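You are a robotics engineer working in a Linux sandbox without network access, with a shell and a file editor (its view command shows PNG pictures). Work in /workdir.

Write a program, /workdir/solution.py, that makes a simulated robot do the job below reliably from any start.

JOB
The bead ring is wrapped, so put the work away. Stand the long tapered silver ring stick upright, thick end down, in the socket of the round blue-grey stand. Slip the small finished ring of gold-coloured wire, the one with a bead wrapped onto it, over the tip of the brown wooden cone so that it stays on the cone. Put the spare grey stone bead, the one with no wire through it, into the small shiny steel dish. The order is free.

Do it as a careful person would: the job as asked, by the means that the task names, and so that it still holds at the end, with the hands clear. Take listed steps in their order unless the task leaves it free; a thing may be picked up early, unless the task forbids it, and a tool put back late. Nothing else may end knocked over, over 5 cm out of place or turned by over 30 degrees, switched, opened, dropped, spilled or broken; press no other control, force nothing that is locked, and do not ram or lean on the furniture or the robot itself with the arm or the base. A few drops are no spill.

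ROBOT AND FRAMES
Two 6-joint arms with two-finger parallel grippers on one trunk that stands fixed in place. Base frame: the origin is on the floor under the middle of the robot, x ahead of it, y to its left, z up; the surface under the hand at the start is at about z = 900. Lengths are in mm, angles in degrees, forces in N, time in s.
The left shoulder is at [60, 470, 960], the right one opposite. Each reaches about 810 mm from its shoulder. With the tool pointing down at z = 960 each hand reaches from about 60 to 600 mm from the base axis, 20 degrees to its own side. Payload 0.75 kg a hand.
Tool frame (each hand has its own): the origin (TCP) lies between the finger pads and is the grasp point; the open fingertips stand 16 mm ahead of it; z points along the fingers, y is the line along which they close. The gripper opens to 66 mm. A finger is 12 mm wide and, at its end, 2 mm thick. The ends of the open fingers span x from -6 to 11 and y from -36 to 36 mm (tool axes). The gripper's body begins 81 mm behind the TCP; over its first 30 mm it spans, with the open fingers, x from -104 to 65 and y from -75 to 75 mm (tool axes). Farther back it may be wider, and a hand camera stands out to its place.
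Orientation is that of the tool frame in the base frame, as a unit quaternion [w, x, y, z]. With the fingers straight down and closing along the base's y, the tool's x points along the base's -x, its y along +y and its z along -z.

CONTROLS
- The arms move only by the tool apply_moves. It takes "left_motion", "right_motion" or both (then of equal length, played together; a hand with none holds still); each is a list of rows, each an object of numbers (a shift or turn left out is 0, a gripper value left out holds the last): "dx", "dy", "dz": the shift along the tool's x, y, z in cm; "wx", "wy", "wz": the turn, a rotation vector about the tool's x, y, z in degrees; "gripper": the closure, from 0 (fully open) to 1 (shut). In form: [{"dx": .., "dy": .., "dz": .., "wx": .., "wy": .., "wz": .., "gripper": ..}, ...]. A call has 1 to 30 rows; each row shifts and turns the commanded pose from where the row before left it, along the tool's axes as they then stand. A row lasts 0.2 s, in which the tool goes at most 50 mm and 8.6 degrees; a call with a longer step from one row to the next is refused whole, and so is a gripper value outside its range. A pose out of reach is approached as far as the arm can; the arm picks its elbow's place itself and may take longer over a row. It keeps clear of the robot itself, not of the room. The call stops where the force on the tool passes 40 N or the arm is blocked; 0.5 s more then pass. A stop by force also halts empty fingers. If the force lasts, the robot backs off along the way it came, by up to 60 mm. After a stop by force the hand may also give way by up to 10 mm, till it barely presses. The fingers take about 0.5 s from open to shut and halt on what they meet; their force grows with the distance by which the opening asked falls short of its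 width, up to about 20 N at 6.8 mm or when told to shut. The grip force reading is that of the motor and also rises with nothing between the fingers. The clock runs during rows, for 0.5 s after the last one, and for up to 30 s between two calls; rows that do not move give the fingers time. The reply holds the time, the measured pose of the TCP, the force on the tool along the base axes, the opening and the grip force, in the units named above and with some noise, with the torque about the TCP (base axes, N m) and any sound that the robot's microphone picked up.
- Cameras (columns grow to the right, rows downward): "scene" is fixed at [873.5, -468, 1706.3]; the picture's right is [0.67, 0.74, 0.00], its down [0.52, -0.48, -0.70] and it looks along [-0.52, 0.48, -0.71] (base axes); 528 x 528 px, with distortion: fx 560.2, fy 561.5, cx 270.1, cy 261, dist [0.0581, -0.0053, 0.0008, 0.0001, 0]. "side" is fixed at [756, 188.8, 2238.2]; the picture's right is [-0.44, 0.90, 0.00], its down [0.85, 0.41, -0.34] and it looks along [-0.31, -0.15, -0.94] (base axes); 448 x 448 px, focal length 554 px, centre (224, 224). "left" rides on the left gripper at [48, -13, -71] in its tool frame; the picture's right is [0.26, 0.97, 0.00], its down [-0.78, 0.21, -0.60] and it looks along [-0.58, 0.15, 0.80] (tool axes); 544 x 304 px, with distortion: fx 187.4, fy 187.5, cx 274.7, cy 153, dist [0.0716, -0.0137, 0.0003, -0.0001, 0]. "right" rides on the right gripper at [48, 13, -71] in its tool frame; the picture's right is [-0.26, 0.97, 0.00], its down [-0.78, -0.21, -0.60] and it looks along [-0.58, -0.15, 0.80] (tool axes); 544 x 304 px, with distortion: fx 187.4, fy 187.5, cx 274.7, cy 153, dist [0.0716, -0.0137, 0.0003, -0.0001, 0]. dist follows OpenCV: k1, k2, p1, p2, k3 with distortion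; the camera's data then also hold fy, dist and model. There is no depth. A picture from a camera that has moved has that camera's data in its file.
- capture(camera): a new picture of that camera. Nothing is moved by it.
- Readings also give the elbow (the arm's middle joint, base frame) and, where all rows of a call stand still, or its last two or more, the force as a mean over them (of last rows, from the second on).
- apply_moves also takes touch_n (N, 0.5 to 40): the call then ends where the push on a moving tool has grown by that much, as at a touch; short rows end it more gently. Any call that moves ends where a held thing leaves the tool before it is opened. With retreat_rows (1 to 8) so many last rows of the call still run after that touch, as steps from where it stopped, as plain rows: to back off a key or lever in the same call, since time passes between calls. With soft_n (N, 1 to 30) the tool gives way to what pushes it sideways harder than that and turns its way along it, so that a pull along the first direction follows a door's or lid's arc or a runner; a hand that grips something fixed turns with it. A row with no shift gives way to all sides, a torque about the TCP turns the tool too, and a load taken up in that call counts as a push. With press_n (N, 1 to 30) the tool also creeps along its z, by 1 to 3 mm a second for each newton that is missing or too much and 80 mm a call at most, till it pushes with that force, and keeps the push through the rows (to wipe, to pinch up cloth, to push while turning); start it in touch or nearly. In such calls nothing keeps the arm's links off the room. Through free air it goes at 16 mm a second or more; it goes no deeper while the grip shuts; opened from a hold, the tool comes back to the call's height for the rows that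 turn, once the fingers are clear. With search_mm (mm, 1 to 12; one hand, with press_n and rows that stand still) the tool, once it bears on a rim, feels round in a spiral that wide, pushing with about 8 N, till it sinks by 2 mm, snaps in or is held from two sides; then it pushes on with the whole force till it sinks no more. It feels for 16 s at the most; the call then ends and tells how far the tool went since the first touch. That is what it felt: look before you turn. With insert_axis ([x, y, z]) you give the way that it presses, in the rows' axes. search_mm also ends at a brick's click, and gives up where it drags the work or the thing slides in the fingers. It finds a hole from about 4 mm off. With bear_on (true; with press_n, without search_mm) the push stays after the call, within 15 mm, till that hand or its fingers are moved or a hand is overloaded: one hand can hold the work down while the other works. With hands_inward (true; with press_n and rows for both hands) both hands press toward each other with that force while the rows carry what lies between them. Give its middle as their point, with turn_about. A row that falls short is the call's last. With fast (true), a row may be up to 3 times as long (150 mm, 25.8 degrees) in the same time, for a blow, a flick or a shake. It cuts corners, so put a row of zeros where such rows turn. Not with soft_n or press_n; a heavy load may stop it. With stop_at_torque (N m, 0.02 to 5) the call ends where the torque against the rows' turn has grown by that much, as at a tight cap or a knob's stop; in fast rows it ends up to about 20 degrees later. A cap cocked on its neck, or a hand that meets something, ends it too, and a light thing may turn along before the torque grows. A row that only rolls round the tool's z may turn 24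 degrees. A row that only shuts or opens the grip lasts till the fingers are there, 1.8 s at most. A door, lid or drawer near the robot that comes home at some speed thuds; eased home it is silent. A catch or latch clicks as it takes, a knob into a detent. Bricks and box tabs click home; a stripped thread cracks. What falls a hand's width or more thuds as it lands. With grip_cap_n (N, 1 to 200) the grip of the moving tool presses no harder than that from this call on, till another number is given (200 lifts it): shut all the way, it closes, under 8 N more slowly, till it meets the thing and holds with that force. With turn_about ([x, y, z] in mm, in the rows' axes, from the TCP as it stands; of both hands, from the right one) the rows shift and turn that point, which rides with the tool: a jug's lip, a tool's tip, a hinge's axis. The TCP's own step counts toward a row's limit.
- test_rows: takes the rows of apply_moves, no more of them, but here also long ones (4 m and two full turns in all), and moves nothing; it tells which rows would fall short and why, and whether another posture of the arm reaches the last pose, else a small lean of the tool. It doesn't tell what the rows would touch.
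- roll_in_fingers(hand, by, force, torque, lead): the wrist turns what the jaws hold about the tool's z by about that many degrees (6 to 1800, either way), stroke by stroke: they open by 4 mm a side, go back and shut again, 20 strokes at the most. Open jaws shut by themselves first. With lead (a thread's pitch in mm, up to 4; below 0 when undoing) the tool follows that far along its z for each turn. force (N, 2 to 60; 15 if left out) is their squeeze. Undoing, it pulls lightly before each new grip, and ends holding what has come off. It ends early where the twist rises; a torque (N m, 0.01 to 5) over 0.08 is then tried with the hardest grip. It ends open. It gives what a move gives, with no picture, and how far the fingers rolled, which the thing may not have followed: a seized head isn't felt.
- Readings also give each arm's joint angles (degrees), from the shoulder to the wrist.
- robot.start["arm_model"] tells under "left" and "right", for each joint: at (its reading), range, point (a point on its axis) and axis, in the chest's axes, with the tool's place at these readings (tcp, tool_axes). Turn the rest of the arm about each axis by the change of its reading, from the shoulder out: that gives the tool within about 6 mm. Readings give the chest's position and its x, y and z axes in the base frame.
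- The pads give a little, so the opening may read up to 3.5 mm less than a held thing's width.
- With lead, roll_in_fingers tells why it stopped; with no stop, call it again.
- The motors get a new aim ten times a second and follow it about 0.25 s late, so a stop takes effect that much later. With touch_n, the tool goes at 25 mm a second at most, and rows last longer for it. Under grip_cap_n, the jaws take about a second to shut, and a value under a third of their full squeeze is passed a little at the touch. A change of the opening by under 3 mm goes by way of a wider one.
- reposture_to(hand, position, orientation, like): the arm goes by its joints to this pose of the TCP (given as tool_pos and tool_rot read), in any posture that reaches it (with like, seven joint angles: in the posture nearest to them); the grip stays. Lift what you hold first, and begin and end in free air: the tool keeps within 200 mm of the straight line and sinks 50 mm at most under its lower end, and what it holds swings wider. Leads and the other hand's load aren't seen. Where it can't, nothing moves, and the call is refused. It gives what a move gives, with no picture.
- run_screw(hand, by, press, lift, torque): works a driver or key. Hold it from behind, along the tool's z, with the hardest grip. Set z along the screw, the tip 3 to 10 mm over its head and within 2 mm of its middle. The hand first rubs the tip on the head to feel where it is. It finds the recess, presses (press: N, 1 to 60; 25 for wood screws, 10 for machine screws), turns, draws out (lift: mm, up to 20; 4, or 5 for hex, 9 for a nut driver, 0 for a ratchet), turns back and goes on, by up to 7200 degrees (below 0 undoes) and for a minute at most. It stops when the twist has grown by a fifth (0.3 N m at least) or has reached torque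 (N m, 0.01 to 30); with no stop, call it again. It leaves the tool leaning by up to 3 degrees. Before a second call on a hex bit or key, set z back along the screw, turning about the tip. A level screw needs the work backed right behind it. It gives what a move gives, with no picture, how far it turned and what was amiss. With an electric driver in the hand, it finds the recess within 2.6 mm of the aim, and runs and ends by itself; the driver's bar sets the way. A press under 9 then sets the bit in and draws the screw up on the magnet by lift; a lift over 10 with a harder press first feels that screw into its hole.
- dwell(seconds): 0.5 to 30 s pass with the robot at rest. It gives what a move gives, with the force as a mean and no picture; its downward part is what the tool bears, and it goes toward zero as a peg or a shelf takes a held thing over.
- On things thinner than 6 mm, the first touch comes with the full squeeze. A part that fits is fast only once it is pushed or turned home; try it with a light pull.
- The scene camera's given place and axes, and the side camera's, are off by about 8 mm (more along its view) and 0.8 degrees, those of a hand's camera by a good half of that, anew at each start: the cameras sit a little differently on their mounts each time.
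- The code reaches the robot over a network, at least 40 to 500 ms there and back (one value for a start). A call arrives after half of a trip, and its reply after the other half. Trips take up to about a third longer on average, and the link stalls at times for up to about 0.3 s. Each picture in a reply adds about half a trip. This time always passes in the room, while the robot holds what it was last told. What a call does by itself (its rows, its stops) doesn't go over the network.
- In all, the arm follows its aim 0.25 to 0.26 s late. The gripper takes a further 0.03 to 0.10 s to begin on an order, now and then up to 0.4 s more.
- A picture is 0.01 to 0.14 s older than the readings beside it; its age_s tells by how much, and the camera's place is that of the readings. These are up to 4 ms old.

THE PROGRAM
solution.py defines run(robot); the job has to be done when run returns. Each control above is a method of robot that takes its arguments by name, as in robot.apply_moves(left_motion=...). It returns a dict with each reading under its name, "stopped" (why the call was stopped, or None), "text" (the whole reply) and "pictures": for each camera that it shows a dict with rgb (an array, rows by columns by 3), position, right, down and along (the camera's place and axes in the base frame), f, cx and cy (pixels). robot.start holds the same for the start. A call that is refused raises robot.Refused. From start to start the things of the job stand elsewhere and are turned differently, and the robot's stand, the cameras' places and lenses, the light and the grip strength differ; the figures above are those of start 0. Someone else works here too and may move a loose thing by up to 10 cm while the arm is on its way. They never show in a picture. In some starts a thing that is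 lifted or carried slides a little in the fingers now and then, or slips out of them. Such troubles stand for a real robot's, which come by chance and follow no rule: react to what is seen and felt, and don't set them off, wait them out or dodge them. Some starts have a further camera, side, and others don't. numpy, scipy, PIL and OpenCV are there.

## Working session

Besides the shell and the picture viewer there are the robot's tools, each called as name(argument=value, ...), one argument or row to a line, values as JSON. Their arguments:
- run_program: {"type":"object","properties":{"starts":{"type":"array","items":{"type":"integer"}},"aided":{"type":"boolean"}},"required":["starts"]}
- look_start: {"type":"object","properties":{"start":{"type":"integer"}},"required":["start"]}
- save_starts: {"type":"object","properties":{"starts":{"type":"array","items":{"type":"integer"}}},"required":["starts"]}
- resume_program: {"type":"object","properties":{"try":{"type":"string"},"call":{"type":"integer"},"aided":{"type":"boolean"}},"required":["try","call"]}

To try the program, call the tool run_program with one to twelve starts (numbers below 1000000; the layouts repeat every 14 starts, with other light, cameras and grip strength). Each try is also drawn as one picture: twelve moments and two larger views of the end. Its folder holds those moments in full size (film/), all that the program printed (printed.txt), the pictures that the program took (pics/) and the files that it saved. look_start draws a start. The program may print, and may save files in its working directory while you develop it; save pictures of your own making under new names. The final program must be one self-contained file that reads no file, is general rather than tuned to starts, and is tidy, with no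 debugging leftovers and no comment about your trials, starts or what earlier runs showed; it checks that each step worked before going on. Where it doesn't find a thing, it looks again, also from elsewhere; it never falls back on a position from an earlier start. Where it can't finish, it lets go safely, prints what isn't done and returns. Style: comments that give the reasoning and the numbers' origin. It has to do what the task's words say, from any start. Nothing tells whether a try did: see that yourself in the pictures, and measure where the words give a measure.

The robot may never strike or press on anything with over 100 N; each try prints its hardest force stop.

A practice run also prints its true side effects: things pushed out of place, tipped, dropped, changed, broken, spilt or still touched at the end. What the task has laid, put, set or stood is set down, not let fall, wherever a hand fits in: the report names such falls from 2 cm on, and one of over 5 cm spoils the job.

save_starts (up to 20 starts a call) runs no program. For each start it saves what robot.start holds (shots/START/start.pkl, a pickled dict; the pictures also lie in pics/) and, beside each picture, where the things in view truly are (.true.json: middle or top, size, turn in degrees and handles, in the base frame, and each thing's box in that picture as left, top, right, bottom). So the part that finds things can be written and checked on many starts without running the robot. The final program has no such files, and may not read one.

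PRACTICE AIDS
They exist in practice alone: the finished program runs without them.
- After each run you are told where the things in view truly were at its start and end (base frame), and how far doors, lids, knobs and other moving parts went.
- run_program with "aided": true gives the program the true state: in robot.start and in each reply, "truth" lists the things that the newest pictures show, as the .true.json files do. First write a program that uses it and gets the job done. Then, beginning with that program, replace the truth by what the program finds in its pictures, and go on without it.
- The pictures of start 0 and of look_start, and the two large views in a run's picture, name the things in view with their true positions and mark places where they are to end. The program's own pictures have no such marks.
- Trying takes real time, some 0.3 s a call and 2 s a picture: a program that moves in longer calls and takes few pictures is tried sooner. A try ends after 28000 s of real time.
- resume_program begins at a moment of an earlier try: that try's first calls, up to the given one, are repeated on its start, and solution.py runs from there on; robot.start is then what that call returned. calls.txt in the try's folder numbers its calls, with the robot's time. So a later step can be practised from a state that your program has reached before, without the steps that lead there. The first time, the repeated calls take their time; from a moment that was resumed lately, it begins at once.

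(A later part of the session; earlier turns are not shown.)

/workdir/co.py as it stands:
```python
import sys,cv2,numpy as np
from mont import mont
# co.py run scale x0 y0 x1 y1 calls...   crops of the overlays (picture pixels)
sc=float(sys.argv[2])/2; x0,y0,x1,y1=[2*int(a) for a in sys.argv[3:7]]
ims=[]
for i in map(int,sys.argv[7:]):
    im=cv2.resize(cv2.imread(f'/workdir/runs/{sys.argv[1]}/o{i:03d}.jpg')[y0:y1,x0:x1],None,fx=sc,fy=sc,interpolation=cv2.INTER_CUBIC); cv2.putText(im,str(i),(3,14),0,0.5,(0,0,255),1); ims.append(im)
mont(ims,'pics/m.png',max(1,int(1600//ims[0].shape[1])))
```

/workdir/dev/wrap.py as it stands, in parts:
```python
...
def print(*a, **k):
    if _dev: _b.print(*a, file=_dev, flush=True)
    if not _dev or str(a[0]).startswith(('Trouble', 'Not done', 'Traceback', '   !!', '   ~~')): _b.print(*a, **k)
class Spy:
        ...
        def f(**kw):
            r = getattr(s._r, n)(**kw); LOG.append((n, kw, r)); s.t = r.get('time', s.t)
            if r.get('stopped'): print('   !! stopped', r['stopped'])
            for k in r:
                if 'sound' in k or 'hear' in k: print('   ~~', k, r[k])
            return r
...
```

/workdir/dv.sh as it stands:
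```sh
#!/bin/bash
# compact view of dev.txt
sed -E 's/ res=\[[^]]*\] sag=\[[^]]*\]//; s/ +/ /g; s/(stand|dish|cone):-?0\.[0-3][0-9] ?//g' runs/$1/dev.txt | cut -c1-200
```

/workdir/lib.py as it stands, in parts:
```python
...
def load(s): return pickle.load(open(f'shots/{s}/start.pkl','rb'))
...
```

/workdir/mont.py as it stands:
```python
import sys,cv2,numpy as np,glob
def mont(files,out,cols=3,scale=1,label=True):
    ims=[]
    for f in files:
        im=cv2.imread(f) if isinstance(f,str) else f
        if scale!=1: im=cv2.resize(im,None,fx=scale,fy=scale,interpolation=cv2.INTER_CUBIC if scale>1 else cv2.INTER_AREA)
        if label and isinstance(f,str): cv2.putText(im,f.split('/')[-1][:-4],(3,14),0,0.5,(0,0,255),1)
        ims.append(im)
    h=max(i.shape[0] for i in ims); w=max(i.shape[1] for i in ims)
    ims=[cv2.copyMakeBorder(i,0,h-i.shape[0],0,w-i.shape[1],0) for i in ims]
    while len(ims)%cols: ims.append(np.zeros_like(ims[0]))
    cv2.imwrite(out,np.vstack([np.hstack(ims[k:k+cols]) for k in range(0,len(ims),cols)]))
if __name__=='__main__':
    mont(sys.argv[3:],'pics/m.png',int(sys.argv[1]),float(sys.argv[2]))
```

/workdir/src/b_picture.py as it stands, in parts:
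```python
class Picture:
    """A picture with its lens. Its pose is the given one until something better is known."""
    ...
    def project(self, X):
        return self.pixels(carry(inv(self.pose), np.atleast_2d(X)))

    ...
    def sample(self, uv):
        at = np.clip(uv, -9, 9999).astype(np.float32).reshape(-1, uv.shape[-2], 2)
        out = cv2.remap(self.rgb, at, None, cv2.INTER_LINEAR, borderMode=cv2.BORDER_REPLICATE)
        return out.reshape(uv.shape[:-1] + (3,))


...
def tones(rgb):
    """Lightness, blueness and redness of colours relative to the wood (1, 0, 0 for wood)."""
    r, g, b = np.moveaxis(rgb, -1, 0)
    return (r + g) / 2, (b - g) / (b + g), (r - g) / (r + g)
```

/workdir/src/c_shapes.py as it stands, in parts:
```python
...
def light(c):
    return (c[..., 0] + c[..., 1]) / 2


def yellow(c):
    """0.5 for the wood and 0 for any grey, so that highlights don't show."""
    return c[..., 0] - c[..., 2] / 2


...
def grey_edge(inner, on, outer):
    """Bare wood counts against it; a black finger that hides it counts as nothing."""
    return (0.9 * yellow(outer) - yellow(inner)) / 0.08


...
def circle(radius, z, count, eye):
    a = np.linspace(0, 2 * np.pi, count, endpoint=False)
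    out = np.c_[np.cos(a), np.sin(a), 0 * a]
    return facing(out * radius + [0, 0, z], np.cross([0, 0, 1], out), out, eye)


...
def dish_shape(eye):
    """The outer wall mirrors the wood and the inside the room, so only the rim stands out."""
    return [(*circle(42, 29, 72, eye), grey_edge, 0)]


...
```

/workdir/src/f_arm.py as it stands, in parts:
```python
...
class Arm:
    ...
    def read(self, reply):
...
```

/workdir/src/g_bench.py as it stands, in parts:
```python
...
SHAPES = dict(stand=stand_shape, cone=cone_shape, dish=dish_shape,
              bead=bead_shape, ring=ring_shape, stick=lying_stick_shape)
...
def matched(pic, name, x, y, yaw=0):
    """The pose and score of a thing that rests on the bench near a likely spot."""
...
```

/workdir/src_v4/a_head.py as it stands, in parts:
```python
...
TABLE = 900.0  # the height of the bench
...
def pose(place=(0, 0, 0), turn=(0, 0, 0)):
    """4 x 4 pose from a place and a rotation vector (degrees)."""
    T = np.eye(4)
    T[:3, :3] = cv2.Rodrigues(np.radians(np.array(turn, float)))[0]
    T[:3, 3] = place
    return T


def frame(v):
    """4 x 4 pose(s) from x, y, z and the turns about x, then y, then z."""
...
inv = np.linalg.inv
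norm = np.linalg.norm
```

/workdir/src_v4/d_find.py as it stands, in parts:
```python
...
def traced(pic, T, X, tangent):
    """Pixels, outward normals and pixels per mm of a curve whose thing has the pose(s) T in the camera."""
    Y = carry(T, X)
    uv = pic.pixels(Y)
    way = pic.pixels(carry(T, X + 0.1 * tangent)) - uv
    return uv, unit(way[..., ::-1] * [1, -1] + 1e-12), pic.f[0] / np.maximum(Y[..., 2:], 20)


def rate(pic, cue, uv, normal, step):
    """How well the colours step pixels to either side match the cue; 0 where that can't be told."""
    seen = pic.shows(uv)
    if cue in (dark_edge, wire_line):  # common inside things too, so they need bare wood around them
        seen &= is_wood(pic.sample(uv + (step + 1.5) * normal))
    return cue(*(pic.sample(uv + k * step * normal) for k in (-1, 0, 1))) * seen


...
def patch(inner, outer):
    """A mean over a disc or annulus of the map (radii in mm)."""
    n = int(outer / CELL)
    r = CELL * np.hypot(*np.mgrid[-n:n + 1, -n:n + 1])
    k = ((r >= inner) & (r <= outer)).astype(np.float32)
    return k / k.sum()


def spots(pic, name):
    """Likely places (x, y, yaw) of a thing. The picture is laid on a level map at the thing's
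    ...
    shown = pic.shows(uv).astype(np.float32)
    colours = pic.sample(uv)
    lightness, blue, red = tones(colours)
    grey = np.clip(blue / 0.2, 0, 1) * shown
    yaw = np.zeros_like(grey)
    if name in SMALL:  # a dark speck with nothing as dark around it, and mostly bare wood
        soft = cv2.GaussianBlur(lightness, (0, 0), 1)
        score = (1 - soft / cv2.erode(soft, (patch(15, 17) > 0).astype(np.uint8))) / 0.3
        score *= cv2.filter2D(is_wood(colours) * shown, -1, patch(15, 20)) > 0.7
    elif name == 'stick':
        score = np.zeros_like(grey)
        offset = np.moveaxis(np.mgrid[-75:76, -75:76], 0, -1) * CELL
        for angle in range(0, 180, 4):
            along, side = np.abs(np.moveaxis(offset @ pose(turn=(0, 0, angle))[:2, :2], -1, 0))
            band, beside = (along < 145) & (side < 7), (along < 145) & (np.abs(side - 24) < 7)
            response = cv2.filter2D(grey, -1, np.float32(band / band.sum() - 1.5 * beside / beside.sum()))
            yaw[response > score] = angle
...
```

View /workdir/pics/m.png

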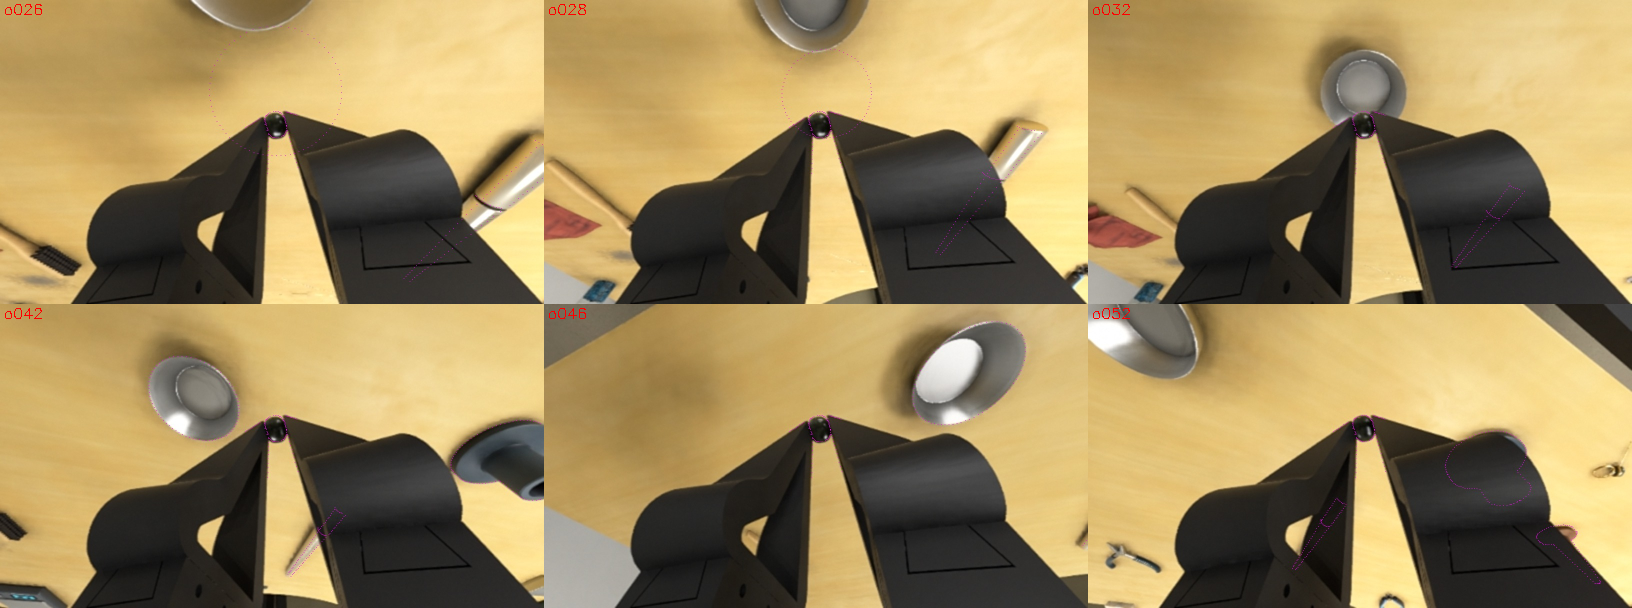

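```bash
cd /workdir; cat rp.py; cat > t40.py <<'E'
import pickle,numpy as np,cv2
src=''.join(open(f'src/{f}').read() for f in sorted(__import__('os').listdir('src')) if f[1]=='_' and f.endswith('.py'))
exec(src)
np.set_printoptions(suppress=True,precision=2,linewidth=200)
L=pickle.load(open('runs/016_start40/log.pkl','rb'))
pic=Picture(L[32][2]['pictures']['right'])
for s in spots(pic,'dish'):
    v,sc=matched(pic,'dish',*s); print(s,v,sc)
    X,t,cue,w=dish_shape(inv(inv(pic.pose)@frame(v))[:3,3])[0]
    uv,n,scale=traced(pic,inv(pic.pose)@frame(v),X,t)
    print(np.tanh(rate(pic,cue,uv,n,1.0)))
    print(yellow(pic.sample(uv-n)), yellow(pic.sample(uv+n)))
    print(pic.project(v[:3]+(0,0,29)))
for x in (366,376,386):
  for y in (-390,-380,-370): print(x,y,matched(pic,'dish',x,y))
E
timeout 200 python3 t40.py
```

```text
"""replay(dir, upto): rebuilds the belief from a logged run with the present source."""
import glob, os, re, sys, pickle
exec(''.join(open(f).read() for f in sorted(glob.glob('/workdir/src/[a-z]_*.py')))+open('/workdir/dev/wrap.py').read())
from mont import mont
def replay(d, upto=9999, out='/tmp/rp', skip=False, each=None):
    log=pickle.load(open(f'/workdir/runs/{d}/log.pkl','rb'))
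    names={int(m[1]):eval(m[2]) for m in re.finditer(r'LOOK (\d+) . (\(.*?\))',open(glob.glob(f'/workdir/runs/{d}/dev.txt').pop() if os.path.exists(f'/workdir/runs/{d}/dev.txt') else f'/workdir/runs/{d}/printed.txt').read())}
    class R:
        start=log[0][2]; Refused=Exception
        def capture(s,camera): return s.now
    r=R(); LOG.clear(); LOG.append(log[0]); b=Bench(r); os.makedirs(out,exist_ok=True); os.chdir(out)
    for i,(n,kw,rep) in enumerate(log[1:upto+1],1):
        LOG.append((n,{},rep))
        if n=='capture':
            r.now=rep
            if i in names:
                a=b.arms[kw['camera']=='right']
                if skip and i==upto: a.reading=Picture(rep['pictures'][a.side]).pose@inv(a.mount); break
                b.look(a,*[n for n in names[i] if not (n=='stick' and b.holder.get(n) is a)])
                if each: each(i,b,a,rep)
        else:
            for a in b.arms: a.read(rep)
        for e,name,side in kw.get('events',[]):
            if e=='hold': b.hold(name,b.arms[side=='right']); print('HOLD',name,carry(b.holder[name].tool(),[TIP]))
            elif e=='release': b.release(name)
            elif e=='relay': b.lay(name,b.belief[name])
            elif name in b.holder: b.release(name); b.lay(name,b.belief[name])
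    os.chdir('/workdir')
    return b,log
def true_of(rep):
    t=rep['truth']; return {x['name']:x for x in (t['things'] if isinstance(t,dict) else t)}
def draw(data,pic,shape,T,sc=3,box=None):
    im=cv2.resize(np.ascontiguousarray(data['rgb'][...,::-1]),None,fx=sc,fy=sc,interpolation=cv2.INTER_CUBIC)
    T=inv(pic.pose)@T
    for X,t,cue,w in shape(inv(T)[:3,3]):
        uv,nn,k=traced(pic,T,X,t); m=rate(pic,cue,uv,nn,1.0+w*k)
        for u,k in zip(uv,m):
            if abs(u).max()<2000: cv2.circle(im,tuple(((u+.5)*sc-.5).round().astype(int)),1,(0,200,0) if k>.4 else (0,0,255),-1)
    return im if box is None else im[box[1]*sc:box[3]*sc,box[0]*sc:box[2]*sc]
if __name__=='__main__':
    replay(sys.argv[1],int(sys.argv[2]) if len(sys.argv)>2 else 9999)
[ 370. -372.    0.] [ 370.68 -370.41  893.34    1.48    0.36   -0.  ] 0.5497527718544006
[ 0.14  0.69  0.94  0.92  0.18 -0.12 -0.13 -0.18 -0.16 -0.15 -0.17  0.17  0.95  0.95  0.96  0.95  0.95  0.93  0.94  0.91  0.91  0.89  0.87  0.87  0.88  0.85  0.82  0.81  0.76  0.75  0.72  0.74  0.76
  0.78  0.75  0.68  0.55  0.53  0.54  0.43  0.49  0.38  0.32  0.32  0.27  0.34  0.43  0.5   0.52  0.55  0.54  0.54  0.57  0.57  0.59  0.65  0.76  0.83  0.88  0.88  0.88  0.89  0.71 -0.11 -0.13 -0.06
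 -0.03 -0.    0.01  0.49  0.84  0.12]
[0.09 0.06 0.13 0.21 0.09 0.1  0.1  0.1  0.1  0.1  0.1  0.11 0.17 0.18 0.19 0.19 0.19 0.2  0.2  0.21 0.21 0.22 0.22 0.24 0.23 0.24 0.23 0.22 0.22 0.22 0.21 0.2  0.21 0.2  0.19 0.19 0.18 0.16 0.16
 0.17 0.16 0.19 0.19 0.19 0.2  0.2  0.2  0.22 0.23 0.23 0.22 0.22 0.21 0.21 0.2  0.2  0.2  0.22 0.23 0.25 0.24 0.24 0.22 0.12 0.11 0.05 0.03 0.03 0.03 0.05 0.06 0.09] [0.11 0.14 0.3  0.37 0.12 0.1  0.1  0.09 0.1  0.1  0.1  0.14 0.36 0.36 0.38 0.38 0.37 0.37 0.37 0.37 0.37 0.37 0.37 0.38 0.38 0.37 0.36 0.34 0.33 0.33 0.32 0.31 0.32 0.31 0.3  0.29 0.26 0.24 0.23
 0.23 0.23 0.24 0.25 0.24 0.24 0.25 0.26 0.29 0.3  0.31 0.3  0.3  0.29 0.29 0.28 0.29 0.31 0.36 0.38 0.4  0.39 0.4  0.32 0.13 0.11 0.05 0.03 0.03 0.04 0.1  0.17 0.11]
[[275.93  98.4 ]]
[ 588. -440.    0.] [ 590.26 -441.36  899.32   -3.72   -1.53    0.  ] 0.31190356612205505
[-0.04 -0.07 -0.06 -0.02 -0.03  0.07  0.14 -0.02 -0.1  -0.03  0.41  0.83  0.95  0.95  0.9   0.81  0.73  0.7   0.77  0.86  0.91  0.95  0.89  0.56  0.04 -0.1   0.03  0.11  0.02  0.   -0.02 -0.06 -0.07
 -0.06 -0.03 -0.02 -0.05 -0.04 -0.03 -0.02 -0.01 -0.    0.24  0.77  0.96  0.98  0.95  0.86  0.7   0.67  0.67  0.78  0.89  0.95  0.97  0.93  0.66  0.16 -0.04 -0.06  0.01 -0.01  0.01 -0.01 -0.05 -0.05
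 -0.08 -0.03 -0.01 -0.06  0.01 -0.  ]
[0.03 0.03 0.03 0.03 0.03 0.04 0.06 0.09 0.09 0.09 0.1  0.13 0.18 0.26 0.32 0.36 0.38 0.39 0.38 0.35 0.3  0.22 0.16 0.12 0.1  0.1  0.08 0.05 0.04 0.04 0.04 0.03 0.04 0.03 0.03 0.03 0.03 0.03 0.03
 0.03 0.03 0.03 0.03 0.05 0.1  0.18 0.28 0.35 0.39 0.39 0.39 0.36 0.32 0.26 0.18 0.09 0.05 0.03 0.03 0.03 0.02 0.02 0.02 0.03 0.03 0.03 0.03 0.03 0.03 0.03 0.03 0.03] [0.03 0.03 0.03 0.04 0.04 0.05 0.08 0.09 0.09 0.1  0.15 0.25 0.36 0.45 0.49 0.5  0.5  0.51 0.51 0.5  0.47 0.41 0.31 0.19 0.12 0.1  0.1  0.07 0.04 0.04 0.04 0.03 0.03 0.03 0.03 0.03 0.03 0.03 0.03
 0.03 0.03 0.03 0.05 0.14 0.28 0.4  0.48 0.5  0.51 0.5  0.5  0.5  0.49 0.45 0.37 0.25 0.12 0.05 0.03 0.02 0.03 0.03 0.03 0.03 0.02 0.02 0.03 0.03 0.03 0.03 0.03 0.03]
[[239.13 236.6 ]]
[828.  94.   0.] [829.18  96.55 887.89  -1.36  -3.46  -0.  ] 0.15348577499389648
[-0.04 -0.04 -0.07 -0.09 -0.06 -0.05 -0.09 -0.07 -0.02 -0.04 -0.04 -0.04 -0.02  0.   -0.02 -0.01 -0.05 -0.07 -0.06  0.01  0.25  0.55  0.84  0.96  0.98  0.96  0.93  0.91  0.93  0.96  0.99  0.99  0.99
  0.94  0.66  0.15 -0.09 -0.07 -0.06 -0.04 -0.03 -0.01 -0.02 -0.02 -0.01 -0.02 -0.   -0.02 -0.04 -0.03 -0.04 -0.04 -0.02 -0.02 -0.01 -0.02 -0.01 -0.03 -0.04 -0.05 -0.04 -0.04 -0.02 -0.03 -0.04 -0.05
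 -0.05 -0.04 -0.04 -0.02 -0.    0.  ]
[0.04 0.04 0.04 0.04 0.03 0.03 0.04 0.03 0.03 0.04 0.04 0.04 0.04 0.03 0.04 0.04 0.04 0.04 0.04 0.05 0.08 0.16 0.23 0.31 0.37 0.42 0.44 0.46 0.44 0.41 0.36 0.28 0.19 0.11 0.06 0.05 0.04 0.04 0.04
 0.04 0.03 0.03 0.03 0.03 0.03 0.03 0.03 0.03 0.03 0.03 0.03 0.03 0.03 0.03 0.03 0.03 0.03 0.03 0.03 0.03 0.03 0.03 0.03 0.03 0.03 0.03 0.03 0.03 0.03 0.03 0.03 0.03] [0.04 0.04 0.04 0.03 0.03 0.03 0.03 0.03 0.03 0.04 0.04 0.04 0.04 0.04 0.04 0.04 0.04 0.04 0.04 0.06 0.12 0.23 0.37 0.51 0.62 0.64 0.64 0.64 0.64 0.64 0.62 0.57 0.43 0.27 0.14 0.06 0.04 0.04 0.04
 0.04 0.03 0.04 0.04 0.04 0.04 0.03 0.04 0.04 0.03 0.03 0.03 0.03 0.03 0.03 0.03 0.03 0.03 0.03 0.03 0.03 0.03 0.03 0.03 0.03 0.03 0.03 0.03 0.03 0.03 0.03 0.03 0.03]
[[493.27 279.26]]
[ 510. -554.    0.] [ 513.08 -559.55  888.95   -3.18   -0.2     0.  ] 0.21686667203903198
[-0.   -0.05 -0.05 -0.04 -0.09 -0.09 -0.01 -0.01 -0.01  0.02  0.09  0.05  0.08  0.06  0.07  0.07  0.08  0.09  0.04  0.01 -0.04 -0.06  0.   -0.01  0.02  0.01  0.03  0.03  0.09  0.15  0.37  0.72  0.91
  0.96  0.97  0.96  0.95  0.93  0.89  0.82  0.83  0.85  0.89  0.93  0.97  0.98  0.95  0.7   0.16 -0.03 -0.07 -0.04 -0.04 -0.06 -0.06 -0.05 -0.03 -0.04 -0.05 -0.07 -0.06 -0.   -0.02 -0.02 -0.   -0.06
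 -0.02 -0.06 -0.01 -0.03 -0.   -0.01]
[0.03 0.03 0.03 0.02 0.03 0.03 0.02 0.02 0.03 0.03 0.04 0.04 0.04 0.05 0.04 0.04 0.04 0.04 0.04 0.03 0.03 0.04 0.04 0.04 0.05 0.05 0.06 0.07 0.08 0.09 0.1  0.13 0.15 0.19 0.22 0.26 0.28 0.3  0.33
 0.34 0.34 0.33 0.31 0.29 0.23 0.16 0.11 0.07 0.06 0.05 0.04 0.04 0.04 0.04 0.03 0.03 0.03 0.03 0.03 0.03 0.03 0.03 0.03 0.03 0.03 0.03 0.03 0.03 0.02 0.02 0.02 0.02] [0.03 0.03 0.02 0.02 0.02 0.02 0.03 0.02 0.03 0.04 0.05 0.05 0.06 0.06 0.05 0.05 0.05 0.05 0.04 0.04 0.03 0.04 0.04 0.04 0.05 0.06 0.07 0.08 0.1  0.11 0.15 0.22 0.3  0.38 0.43 0.45 0.47 0.48 0.49
 0.48 0.48 0.48 0.47 0.47 0.44 0.38 0.29 0.16 0.08 0.05 0.04 0.04 0.04 0.04 0.03 0.03 0.03 0.03 0.03 0.03 0.03 0.03 0.03 0.03 0.03 0.03 0.03 0.02 0.02 0.03 0.03 0.03]
[[145.58 206.12]]
[ 460. -232.    0.] [ 459.32 -230.25  889.57    4.18    1.67    0.  ] 0.26222726702690125
[-0.06 -0.03 -0.01 -0.01  0.   -0.02 -0.04 -0.05 -0.06 -0.01 -0.04 -0.03 -0.05 -0.01 -0.03 -0.05 -0.02  0.   -0.05 -0.05 -0.06 -0.06 -0.04  0.08  0.69  0.97  0.99  0.98  0.96  0.87  0.88  0.91  0.95
  0.97  0.98  0.98  0.97  0.96  0.95  0.94  0.94  0.97  0.97  0.97  0.87  0.36  0.13  0.06  0.02 -0.   -0.02 -0.02  0.03 -0.03 -0.03 -0.04 -0.06 -0.05 -0.01 -0.03 -0.02 -0.04 -0.09 -0.07 -0.07 -0.04
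 -0.03 -0.05 -0.02 -0.04 -0.05 -0.08]
[0.04 0.03 0.03 0.03 0.03 0.03 0.04 0.04 0.04 0.04 0.04 0.04 0.04 0.03 0.04 0.04 0.04 0.03 0.03 0.04 0.04 0.03 0.03 0.03 0.05 0.08 0.14 0.21 0.28 0.33 0.33 0.31 0.28 0.25 0.22 0.2  0.2  0.23 0.28
 0.3  0.29 0.25 0.21 0.16 0.13 0.1  0.08 0.08 0.06 0.06 0.05 0.04 0.03 0.03 0.03 0.03 0.03 0.03 0.03 0.03 0.03 0.03 0.04 0.04 0.04 0.04 0.03 0.04 0.03 0.03 0.04 0.04] [0.03 0.04 0.04 0.04 0.04 0.04 0.04 0.04 0.04 0.04 0.04 0.04 0.04 0.04 0.04 0.04 0.04 0.04 0.03 0.04 0.03 0.03 0.03 0.04 0.13 0.27 0.38 0.44 0.48 0.48 0.49 0.48 0.47 0.47 0.44 0.41 0.4  0.42 0.47
 0.48 0.48 0.46 0.42 0.36 0.26 0.14 0.1  0.09 0.07 0.06 0.05 0.04 0.04 0.03 0.03 0.03 0.03 0.03 0.03 0.03 0.03 0.03 0.03 0.03 0.03 0.04 0.03 0.03 0.04 0.03 0.04 0.04]
[[391.05 158.01]]
[ 458. -296.    0.] [ 452.31 -308.43  885.25   -0.58   -0.12   -0.  ] 0.23918597400188446
[-0.05 -0.03 -0.02 -0.06 -0.03 -0.01  0.01 -0.02 -0.   -0.02 -0.01 -0.03 -0.05 -0.06 -0.06 -0.05 -0.04 -0.04 -0.03 -0.08 -0.05 -0.07 -0.13 -0.11 -0.16 -0.07  0.51  0.92  0.98  0.96  0.89  0.8   0.79
  0.88  0.95  0.98  0.94  0.47 -0.08 -0.11 -0.09 -0.05 -0.08 -0.05 -0.08 -0.05 -0.06 -0.11 -0.09 -0.04  0.11  0.13  0.78  0.96  0.93  0.87  0.76  0.78  0.84  0.92  0.97  0.95  0.51 -0.49 -0.41 -0.19
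 -0.03  0.15  0.26 -0.01 -0.06 -0.06]
[0.03 0.03 0.03 0.03 0.03 0.03 0.03 0.03 0.03 0.03 0.03 0.03 0.03 0.03 0.03 0.03 0.03 0.03 0.04 0.05 0.06 0.07 0.09 0.11 0.13 0.08 0.08 0.11 0.17 0.26 0.33 0.38 0.38 0.34 0.28 0.2  0.12 0.1  0.09
 0.09 0.09 0.09 0.09 0.09 0.08 0.08 0.08 0.09 0.08 0.08 0.1  0.13 0.16 0.2  0.27 0.32 0.36 0.36 0.34 0.29 0.21 0.14 0.12 0.14 0.16 0.15 0.14 0.12 0.06 0.03 0.03 0.03] [0.03 0.03 0.03 0.03 0.03 0.03 0.03 0.03 0.04 0.03 0.03 0.03 0.03 0.03 0.03 0.03 0.03 0.03 0.04 0.05 0.06 0.07 0.08 0.12 0.13 0.09 0.14 0.26 0.4  0.46 0.5  0.52 0.51 0.5  0.47 0.43 0.29 0.15 0.1
 0.09 0.09 0.09 0.09 0.09 0.09 0.09 0.09 0.09 0.08 0.09 0.12 0.16 0.27 0.39 0.44 0.47 0.49 0.49 0.49 0.47 0.42 0.32 0.19 0.11 0.13 0.15 0.15 0.14 0.09 0.04 0.03 0.03]
[[327.52 155.95]]
366 -390 (array([ 370.68, -372.02,  893.14,   -2.5 ,    0.11,    0.  ]), np.float64(0.5238860249519348))
366 -380 (array([ 370.3 , -370.33,  894.09,    1.84,    0.56,    0.  ]), np.float64(0.5469011068344116))
366 -370 (array([ 371.15, -370.5 ,  893.91,    1.32,   -0.34,    0.  ]), np.float64(0.5486264824867249))
376 -390 (array([ 371.01, -371.57,  892.57,   -1.12,    0.08,    0.  ]), np.float64(0.5329134464263916))
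376 -380 (array([ 371.69, -370.68,  891.62,    1.22,   -1.06,    0.  ]), np.float64(0.5481471419334412))
376 -370 (array([ 371.76, -370.97,  893.58,    0.15,   -1.34,    0.  ]), np.float64(0.5454083681106567))
386 -390 (array([ 369.71, -371.99,  892.33,   -1.98,    2.26,   -0.  ]), np.float64(0.5256837606430054))
386 -380 (array([ 369.63, -370.86,  894.21,    0.49,    2.21,    0.  ]), np.float64(0.540154218673706))
386 -370 (array([ 371.63, -369.68,  893.36,    3.25,   -1.04,    0.  ]), np.float64(0.559375524520874))
```

```bash
cd /workdir; cat > t41.py <<'E'
import pickle,numpy as np,cv2,glob,sys,os
src=''.join(open(f).read() for f in sorted(glob.glob('src/[a-z]_*.py')))
exec(src)
np.set_printoptions(suppress=True,precision=2,linewidth=200)
def true_of(rep):
    t=rep['truth']; return {x['name']:x for x in (t['things'] if isinstance(t,dict) else t)}
def c1(i,o,u): return (tones(i)[1]-tones(u)[1]-0.01)/0.06
def c2(i,o,u): return np.maximum(grey_edge(i,o,u),-0.0+0*light(i))*0+(0.9*yellow(u)-yellow(i))/(0.18*np.maximum(yellow(u),0.2))
cues=[grey_edge,c1,c2]
part=int(sys.argv[1]); out=[]
for d in sorted(glob.glob('runs/01[56]_start*'))[part::2]:
    L=pickle.load(open(d+'/log.pkl','rb')); k=0
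    for i,(n,kw,r) in enumerate(L[:110]):
        if n!='capture' or kw['camera'] not in('left','right'): continue
        tr=true_of(r); dn=[k for k in tr if 'dish' in k or 'bowl' in k]
        want='dish' in kw.get('names',())
        k+=1
        if not want and k%5: continue
        if d[-2:] in('40',) and i>50: continue
        pic=Picture(r['pictures'][kw['camera']])
        pos={k:np.array(v.get('middle',v.get('top',[0,0,0]))) for k,v in tr.items()}
        if not out: print(pos)
        for s in spots(pic,'dish')[:4]:
            if norm(pic.pose[:3,3]-(*s[:2],TABLE))>420: continue
            near=min(pos,key=lambda k:norm(pos[k][:2]-s[:2])); dd=norm(pos[near][:2]-s[:2])
            sc=[]
            for c in cues:
                SHAPES['dish']=lambda eye:[(*circle(42,29,72,eye),c,0)]
                sc.append(matched(pic,'dish',*s)[1])
            out.append((d[-11:],i,want,near if dd<45 else 'none',sc))
pickle.dump(out,open(f'/tmp/dish{part}.pkl','wb'))
E
(timeout 550 python3 t41.py 0 & timeout 550 python3 t41.py 1; wait) 2>&1 | tail -5
```

```text
{'weighing dish': array([0, 0, 0]), 'wrapped bead ring': array([0, 0, 0]), 'ring cone': array([0, 0, 0]), 'ring stick': array([0, 0, 0]), 'ring stick stand socket': array([360., -70., 912.]), 'ring stick stand': array([0, 0, 0]), 'rawhide mallet': array([0, 0, 0]), 'steel bench block': array([0, 0, 0]), 'brass wire': array([0, 0, 0])}
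{'stone bead': array([0, 0, 0]), 'weighing dish': array([0, 0, 0]), 'wrapped bead ring': array([0, 0, 0]), 'ring cone': array([0, 0, 0]), 'ring stick': array([0, 0, 0]), 'ring stick stand socket': array([360., 180., 912.]), 'ring stick stand': array([0, 0, 0]), 'threaded bead': array([0, 0, 0]), 'brass wire': array([0, 0, 0]), 'bench brush': array([0, 0, 0])}
```

```bash
cd /workdir; python3 - <<'E'
import pickle
L=pickle.load(open('runs/016_start40/log.pkl','rb'))
t=L[12][2]['truth']
t=t['things'] if isinstance(t,dict) else t
for x in t[:4]: print(x)
E
ls -la /tmp/dish*.pkl
```

```text
{'name': 'stone bead', 'centre': [372.0, -311.0, 903.0], 'size': [15.0, 11.0, 6.0], 'yaw': 133.0, 'tilt': 0, 'foot_top_z': [900.0, 906.0]}
{'name': 'weighing dish', 'centre': [458.0, -371.0, 915.0], 'size': [84.0, 84.0, 29.0], 'yaw': -45.0, 'tilt': 0, 'foot_top_z': [900.0, 929.0]}
{'name': 'wrapped bead ring', 'centre': [300.0, 126.0, 904.0], 'size': [27.0, 21.0, 11.0], 'yaw': 132.0, 'tilt': 10, 'foot_top_z': [896.0, 912.0]}
{'name': 'ring cone', 'centre': [423.0, 220.0, 939.0], 'size': [54.0, 54.0, 78.0], 'yaw': -25.0, 'tilt': 0, 'foot_top_z': [900.0, 978.0]}
-rw-r--r-- 1 agent agent 26584 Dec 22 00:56 /tmp/dish0.pkl
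-rw-r--r-- 1 agent agent 24576 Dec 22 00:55 /tmp/dish1.pkl
```

```bash
cd /workdir; sed -i "s/v.get('middle',v.get('top',\[0,0,0\]))/v.get('centre',v.get('top',[0,0,0]))/; s/        if not out: print(pos)//" t41.py; (timeout 500 python3 t41.py 0 & timeout 500 python3 t41.py 1; wait) 2>&1 | tail -5; python3 - <<'E'
import pickle,numpy as np
np.set_printoptions(suppress=True,precision=2,linewidth=200)
o=pickle.load(open('/tmp/dish0.pkl','rb'))+pickle.load(open('/tmp/dish1.pkl','rb'))
from collections import defaultdict
g=defaultdict(list)
for d,i,w,n,s in o: g[(n if 'dish' in n or 'stand' in n else 'other', w and 'dish' in n)].append(s)
for k,v in g.items():
    v=np.array(v); print(k,len(v)); print(np.percentile(v,[0,2,5,10,25,50,90,98,100],axis=0).T)
for r in sorted([r for r in o if 'dish' not in r[3] and 'stand' not in r[3]],key=lambda r:-max(r[4]))[:12]: print(r[:4],np.array(r[4]))
E
```

```text
('weighing dish', False) 3
[[0.21 0.23 0.27 0.33 0.53 0.85 0.88 0.89 0.89]
 [0.22 0.24 0.26 0.31 0.44 0.65 0.84 0.88 0.89]
 [0.19 0.23 0.27 0.35 0.58 0.97 0.97 0.97 0.97]]
('other', False) 472
[[-0.08  0.01  0.03  0.07  0.15  0.23  0.38  0.88  0.94]
 [-0.08 -0.02  0.    0.03  0.09  0.12  0.36  0.89  0.94]
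 [-0.11  0.    0.04  0.08  0.16  0.24  0.4   0.98  0.99]]
('weighing dish', True) 64
[[0.38 0.43 0.47 0.55 0.68 0.87 0.93 0.94 0.95]
 [0.37 0.39 0.48 0.53 0.68 0.88 0.92 0.93 0.94]
 [0.49 0.53 0.57 0.6  0.75 0.97 0.99 0.99 1.  ]]
('ring stick stand socket', False) 58
[[ 0.01  0.09  0.24  0.3   0.62  0.75  0.88  0.94  0.97]
 [-0.01  0.02  0.22  0.27  0.55  0.7   0.84  0.87  0.91]
 [ 0.04  0.09  0.31  0.35  0.69  0.82  0.96  0.99  1.  ]]
('016_start42', 79, False, 'stone bead') [0.94 0.87 0.99]
('016_start49', 32, True, 'stone bead') [0.93 0.92 0.99]
('016_start51', 30, True, 'stone bead') [0.91 0.9  0.99]
('015_start31', 30, True, 'stone bead') [0.92 0.91 0.99]
('016_start46', 30, True, 'stone bead') [0.92 0.9  0.99]
('016_start41', 75, False, 'stone bead') [0.92 0.94 0.99]
('016_start41', 32, True, 'stone bead') [0.88 0.88 0.98]
('015_start33', 35, True, 'stone bead') [0.88 0.93 0.98]
('015_start36', 30, True, 'stone bead') [0.89 0.91 0.98]
('015_start32', 32, True, 'stone bead') [0.87 0.87 0.98]
('015_start38', 32, True, 'stone bead') [0.86 0.88 0.98]
('015_start38', 70, True, 'stone bead') [0.85 0.89 0.97]
```

```bash
cd /workdir; python3 - <<'E'
import pickle,numpy as np
np.set_printoptions(suppress=True,precision=2,linewidth=200)
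o=pickle.load(open('/tmp/dish0.pkl','rb'))+pickle.load(open('/tmp/dish1.pkl','rb'))
for r in sorted([r for r in o if 'dish' not in r[3] and 'stand' not in r[3] and r[3]!='stone bead'],key=lambda r:-max(r[4]))[:14]: print(r[:4],np.array(r[4]))
print()
for r in sorted([r for r in o if 'dish' in r[3]],key=lambda r:r[4][2])[:10]: print(r[:4],np.array(r[4]))
E
cat runs/016_start50/printed.txt | head -20; ./dv.sh 016_start50 | sed -n 12,60p
```

```text
('016_start41', 42, False, 'none') [0.44 0.63 0.62]
('015_start32', 108, False, 'none') [0.45 0.42 0.58]
('015_start36', 93, False, 'none') [0.45 0.43 0.4 ]
('015_start37', 44, False, 'none') [0.18 0.44 0.22]
('015_start39', 12, True, 'none') [0.4  0.32 0.44]
('015_start39', 31, True, 'none') [0.4  0.32 0.42]
('015_start32', 91, False, 'ring stick') [0.24 0.27 0.41]
('015_start33', 46, False, 'none') [0.4  0.27 0.41]
('015_start37', 60, False, 'none') [0.37 0.28 0.41]
('016_start48', 55, False, 'none') [0.21 0.4  0.17]
('015_start35', 99, False, 'none') [0.32 0.24 0.4 ]
('016_start51', 58, False, 'none') [0.35 0.14 0.4 ]
('016_start41', 32, True, 'none') [0.34 0.17 0.39]
('016_start48', 42, False, 'none') [0.38 0.25 0.39]

('015_start28', 13, False, 'weighing dish') [0.21 0.22 0.19]
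('016_start45', 26, True, 'weighing dish') [0.38 0.38 0.49]
('015_start39', 27, True, 'weighing dish') [0.42 0.4  0.52]
('015_start35', 26, True, 'weighing dish') [0.48 0.37 0.55]
('016_start44', 27, True, 'weighing dish') [0.47 0.51 0.57]
('015_start33', 31, True, 'weighing dish') [0.47 0.52 0.58]
('015_start30', 27, True, 'weighing dish') [0.49 0.47 0.58]
('015_start36', 26, True, 'weighing dish') [0.56 0.49 0.6 ]
('016_start42', 28, True, 'weighing dish') [0.55 0.55 0.61]
('015_start38', 28, True, 'weighing dish') [0.55 0.55 0.62]
   !! stopped stopped in row 13 (right hand): the held thing left the tool; the commanded pose is now the measured one
Trouble: the right arm stopped: stopped in row 13 (right hand): the held thing left the tool; the commanded pose is now the measured one
Trouble: the right arm cannot get at the bead
Trouble: the right arm cannot get at the bead
Trouble: the right arm cannot get at the bead
Trouble: the right arm cannot get at the bead
Not done: the bead is not in the dish
 LOOK 13 r ('stand',) ok 2.7s fing:1.00 [m8 d5.6 n60 r0.23] stand:0.65 [m5 d14.8 n80 r0.33] cone:0.55 dish:0.99 stand:0.77
 14 r t=62 travel<view to=[ 512. -207. 1030.] err=[-0.6 3.2 -1.2] f=[14. 9. 8.] gap=66.0
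 LOOK 15 r ('stick',) ok 5.3s lying_stick*:0.84 lying_stick*:0.84 lying_stick*:0.84 lying_stick*:0.57 lying_stick*:0.58 [m0 d2.0 n72 r0.72]
 16 r t=74 travel<view to=[ 412. -346. 1030.] err=[-0.3 0.5 -1.3] f=[9. 4. 4.] gap=66.0
 LOOK 17 r ('dish',) ok 1.0s dish:0.91 stand:0.46 [m0 d0.8 n72 r0.33]
 18 r t=79 travel<view to=[ 266. -315. 1030.] err=[-0.8 -1.2 1.7] f=[4. 4. 2.] gap=66.0
 LOOK 19 r ('bead',) ok 3.9s dish:0.45 dish:0.47 bead*:0.96 ring*:0.49 [m0 d0.1 n40 r0.17]
 20 r t=89 travel<approach to=[ 271. -316. 951.] err=[ 1.2 -0.6 -0.3] f=[-1. -0. -2.] gap=32.0
 LOOK 21 r ('bead',) ok 2.4s bead:0.95 [m1 d2.1 n40 r0.18]
 22 r t=94 line<grasp to=[ 270. -317. 930.] err=[-0.4 -1. 0.6] f=[-3. -3. -4.] gap=32.0
 23 r t=97 line<grasp to=[ 270. -317. 912.] err=[1.3 1. 3.6] f=[ 6. 4. 11.] gap=32.5
 24 r t=98 grasp<take_bead to=[ 271. -316. 916.] err=[ 0.2 0.3 -0.1] f=[ 1. -1. -2.] gap=31.9
 LOOK 25 r ('bead',) ok 1.6s bead:0.86 [m0 d1.0 n40 r0.26]
 26 r GRIP (0, 6) gap=10.8 gf=14.0 tip=[ 268.2 -311.7 900.3]
 27 r t=106 line<lift to=[ 270. -314. 942.] err=[-0.9 0.2 0. ] f=[-1. -2. -2.] gap=10.8
 !! stopped stopped in row 13 (right hand): the held thing left the tool; the commanded pose is now the measured one
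 28 r t=109 travel<approach to=[ 427. -354. 969.] err=[-66.2 29.4 -12.2] f=[14. 6. 1.] gap=0.4
Trouble: the right arm stopped: stopped in row 13 (right hand): the held thing left the tool; the commanded pose is now the measured one
 29 r t=111 recover<attempt to=[ 361. -324. 958.] err=[-0.7 0. -0.6] f=[ 8. 3. -2.] gap=0.4
 30 r t=113 line<recover to=[ 361. -324. 1007.] err=[-2.6 -1. 2.7] f=[ 1. -0. -1.] gap=0.4
 31 r t=117 travel<view to=[ 410. -359. 1030.] err=[-2.3 0.3 2.1] f=[ 0. -0. -1.] gap=66.2
 LOOK 32 r ('dish',) ok 0.4s dish:0.89 [m0 d0.8 n72 r0.37]
 FINDS [ 15.19 23.58 0. 0. 0. -13.63] 0.42
 33 r t=121 travel<park to=[ 300. -470. 1150.] err=[-2.3 -2.7 1.4] f=[-4. 1. -6.] gap=66.2
 34 l t=126 travel<view to=[ 414. 146. 1030.] err=[ 1.8 1.3 -5. ] f=[-4. 5. -4.] gap=66.1
 LOOK 35 l ('cone',) ok 2.5s cone:0.81 [m0 d0.4 n65 r0.24]
 36 l t=132 travel<view to=[ 338. -28. 1031.] err=[-1.1 -1.9 -5.1] f=[ 4. -7. 4.] gap=66.1
 LOOK 37 l ('stand',) ok 0.9s stand:0.86 [m0 d1.6 n94 r0.20]
 38 l t=139 travel<park to=[ 300. 470. 1150.] err=[-3.3 0.2 2.5] f=[2. 0. 3.] gap=66.1
 39 r t=144 travel<view to=[ 354. -84. 1030.] err=[-2.3 3.9 -3.6] f=[-10. -15. -9.] gap=66.2
 LOOK 40 r ('stand',) ok 1.1s stand:0.81 [m0 d1.1 n84 r0.38] cone:0.84 [m1 d2.5 n77 r0.25]
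 41 r t=149 travel<view to=[ 516. -227. 1031.] err=[ 1.2 1.8 -1.2] f=[10. 6. 6.] gap=66.2
 LOOK 42 r ('stick',) ok 0.7s lying_stick:0.85 [m1 d1.6 n78 r0.62]
 43 r t=154 travel<view to=[ 412. -359. 1030.] err=[0.1 0.7 0.2] f=[5. 2. 0.] gap=66.2
 LOOK 44 r ('dish',) ok 0.4s dish:0.89 [m0 d0.9 n71 r0.33]
 45 r t=158 travel<view to=[ 345. -331. 1030.] err=[ 0.7 -0.1 0.1] f=[6. 3. 1.] gap=66.2
 LOOK 46 r ('bead',) ok 1.5s dish:0.73 [m0 d0.5 n62 r0.39] bead:0.69 [m14 d32.6 n40 r0.26]
Trouble: the right arm cannot get at the bead
 47 r t=162 line<recover to=[ 345. -331. 1080.] err=[-1.4 -1.4 0.7] f=[ 3. -1. 1.] gap=33.2
 48 r t=165 travel<view to=[ 411. -359. 1030.] err=[-1.1 0.8 0.2] f=[-2. 1. -3.] gap=65.8
 LOOK 49 r ('dish',) ok 0.4s dish:0.91 [m0 d0.7 n72 r0.30]
 FINDS [ 16.07 22.18 0. 0. 0. -17.54] 0.41
 50 r t=169 travel<park to=[ 300. -470. 1150.] err=[-2.7 -2.4 1.6] f=[-3. 2. -3.] gap=65.8
 51 l t=174 travel<view to=[ 414. 145. 1030.] err=[ 0.2 -1.1 -2.7] f=[-5. 5. -4.] gap=66.1
 LOOK 52 l ('cone',) ok 1.9s cone:0.82 [m0 d0.4 n64 r0.22]
 53 l t=180 travel<view to=[ 337. -29. 1031.] err=[-1.1 -0.6 -4.1] f=[-7. 11. -8.] gap=66.1
 LOOK 54 l ('stand',) ok 0.5s stand:0.86 [m0 d1.2 n94 r0.19]
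 55 l t=186 travel<park to=[ 300. 470. 1150.] err=[-3.3 -0.1 1.6] f=[ 3. -1. 3.] gap=66.1
 56 r t=191 travel<view to=[ 353. -85. 1030.] err=[-0.6 4.7 -5.2] f=[-3. -6. -4.] gap=65.8
```

```bash
cd /workdir; timeout 100 python3 co.py 016_start50 4 170 20 400 170 44 46
```

```text
(no output)
```

View /workdir/pics/m.png

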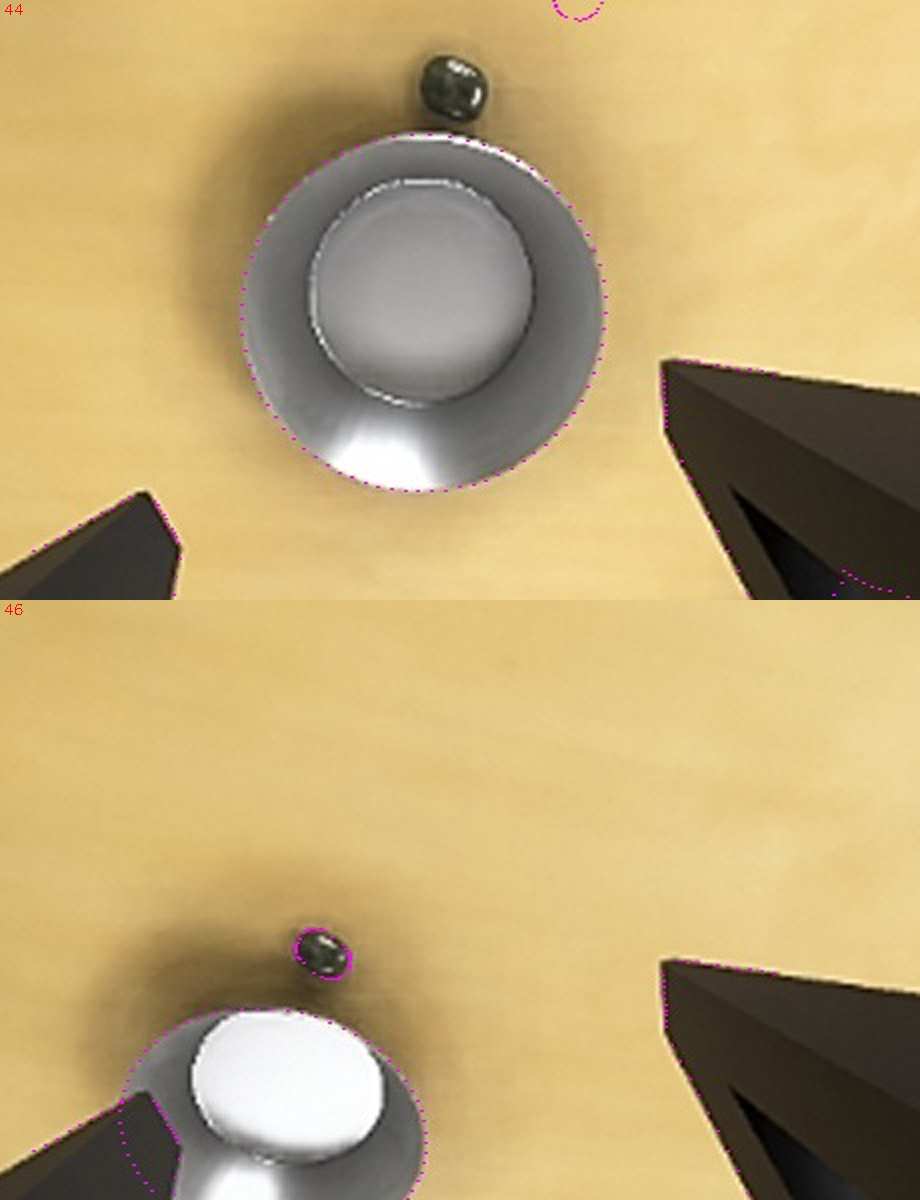

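```bash
cd /workdir; cp -r src src_v5; cat > t42.py <<'E'
import pickle,numpy as np,cv2,glob,sys,os
src=''.join(open(f).read() for f in sorted(glob.glob('src/[a-z]_*.py')))
np.set_printoptions(suppress=True,precision=2,linewidth=200)
L=pickle.load(open('runs/016_start50/log.pkl','rb'))
for th in ('0.7','0.5'):
  exec(src.replace('patch(15, 20)) > 0.7','patch(15, 20)) > '+th))
  for i in (32,44,46,49):
    pic=Picture(L[i][2]['pictures']['right'])
    print(th,i,[(s[:2].tolist(),round(float(matched(pic,'bead',*s)[1]),2)) for s in spots(pic,'bead')])
  for i,(n,kw,r) in enumerate(L):
    if n=='capture' and kw['camera'] in('scene','side'):
        print(i,kw,spots(Picture(r['pictures'][kw['camera']]),'bead')[:,:2].tolist())
E
timeout 300 python3 t42.py
```

```text
0.7 32 [([388.0, -346.0], 0.85)]
0.7 44 [([388.0, -344.0], 0.83)]
0.7 46 [([392.0, -344.0], 0.84)]
0.7 49 [([386.0, -346.0], 0.83)]
5 {'camera': 'scene'} [[828.0, 100.0], [264.0, -306.0], [250.0, 80.0], [546.0, 438.0]]
6 {'camera': 'side'} [[278.0, -306.0], [190.0, -634.0], [272.0, 68.0], [828.0, 78.0]]
0.5 32 [([390.0, -346.0], 0.85)]
0.5 44 [([390.0, -346.0], 0.83)]
0.5 46 [([392.0, -344.0], 0.84)]
0.5 49 [([390.0, -344.0], 0.83)]
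5 {'camera': 'scene'} [[828.0, 100.0], [264.0, -306.0], [250.0, 80.0], [546.0, 438.0], [450.0, -370.0], [788.0, 228.0]]
6 {'camera': 'side'} [[278.0, -306.0], [190.0, -634.0], [272.0, 68.0], [828.0, 78.0], [250.0, 608.0]]
```

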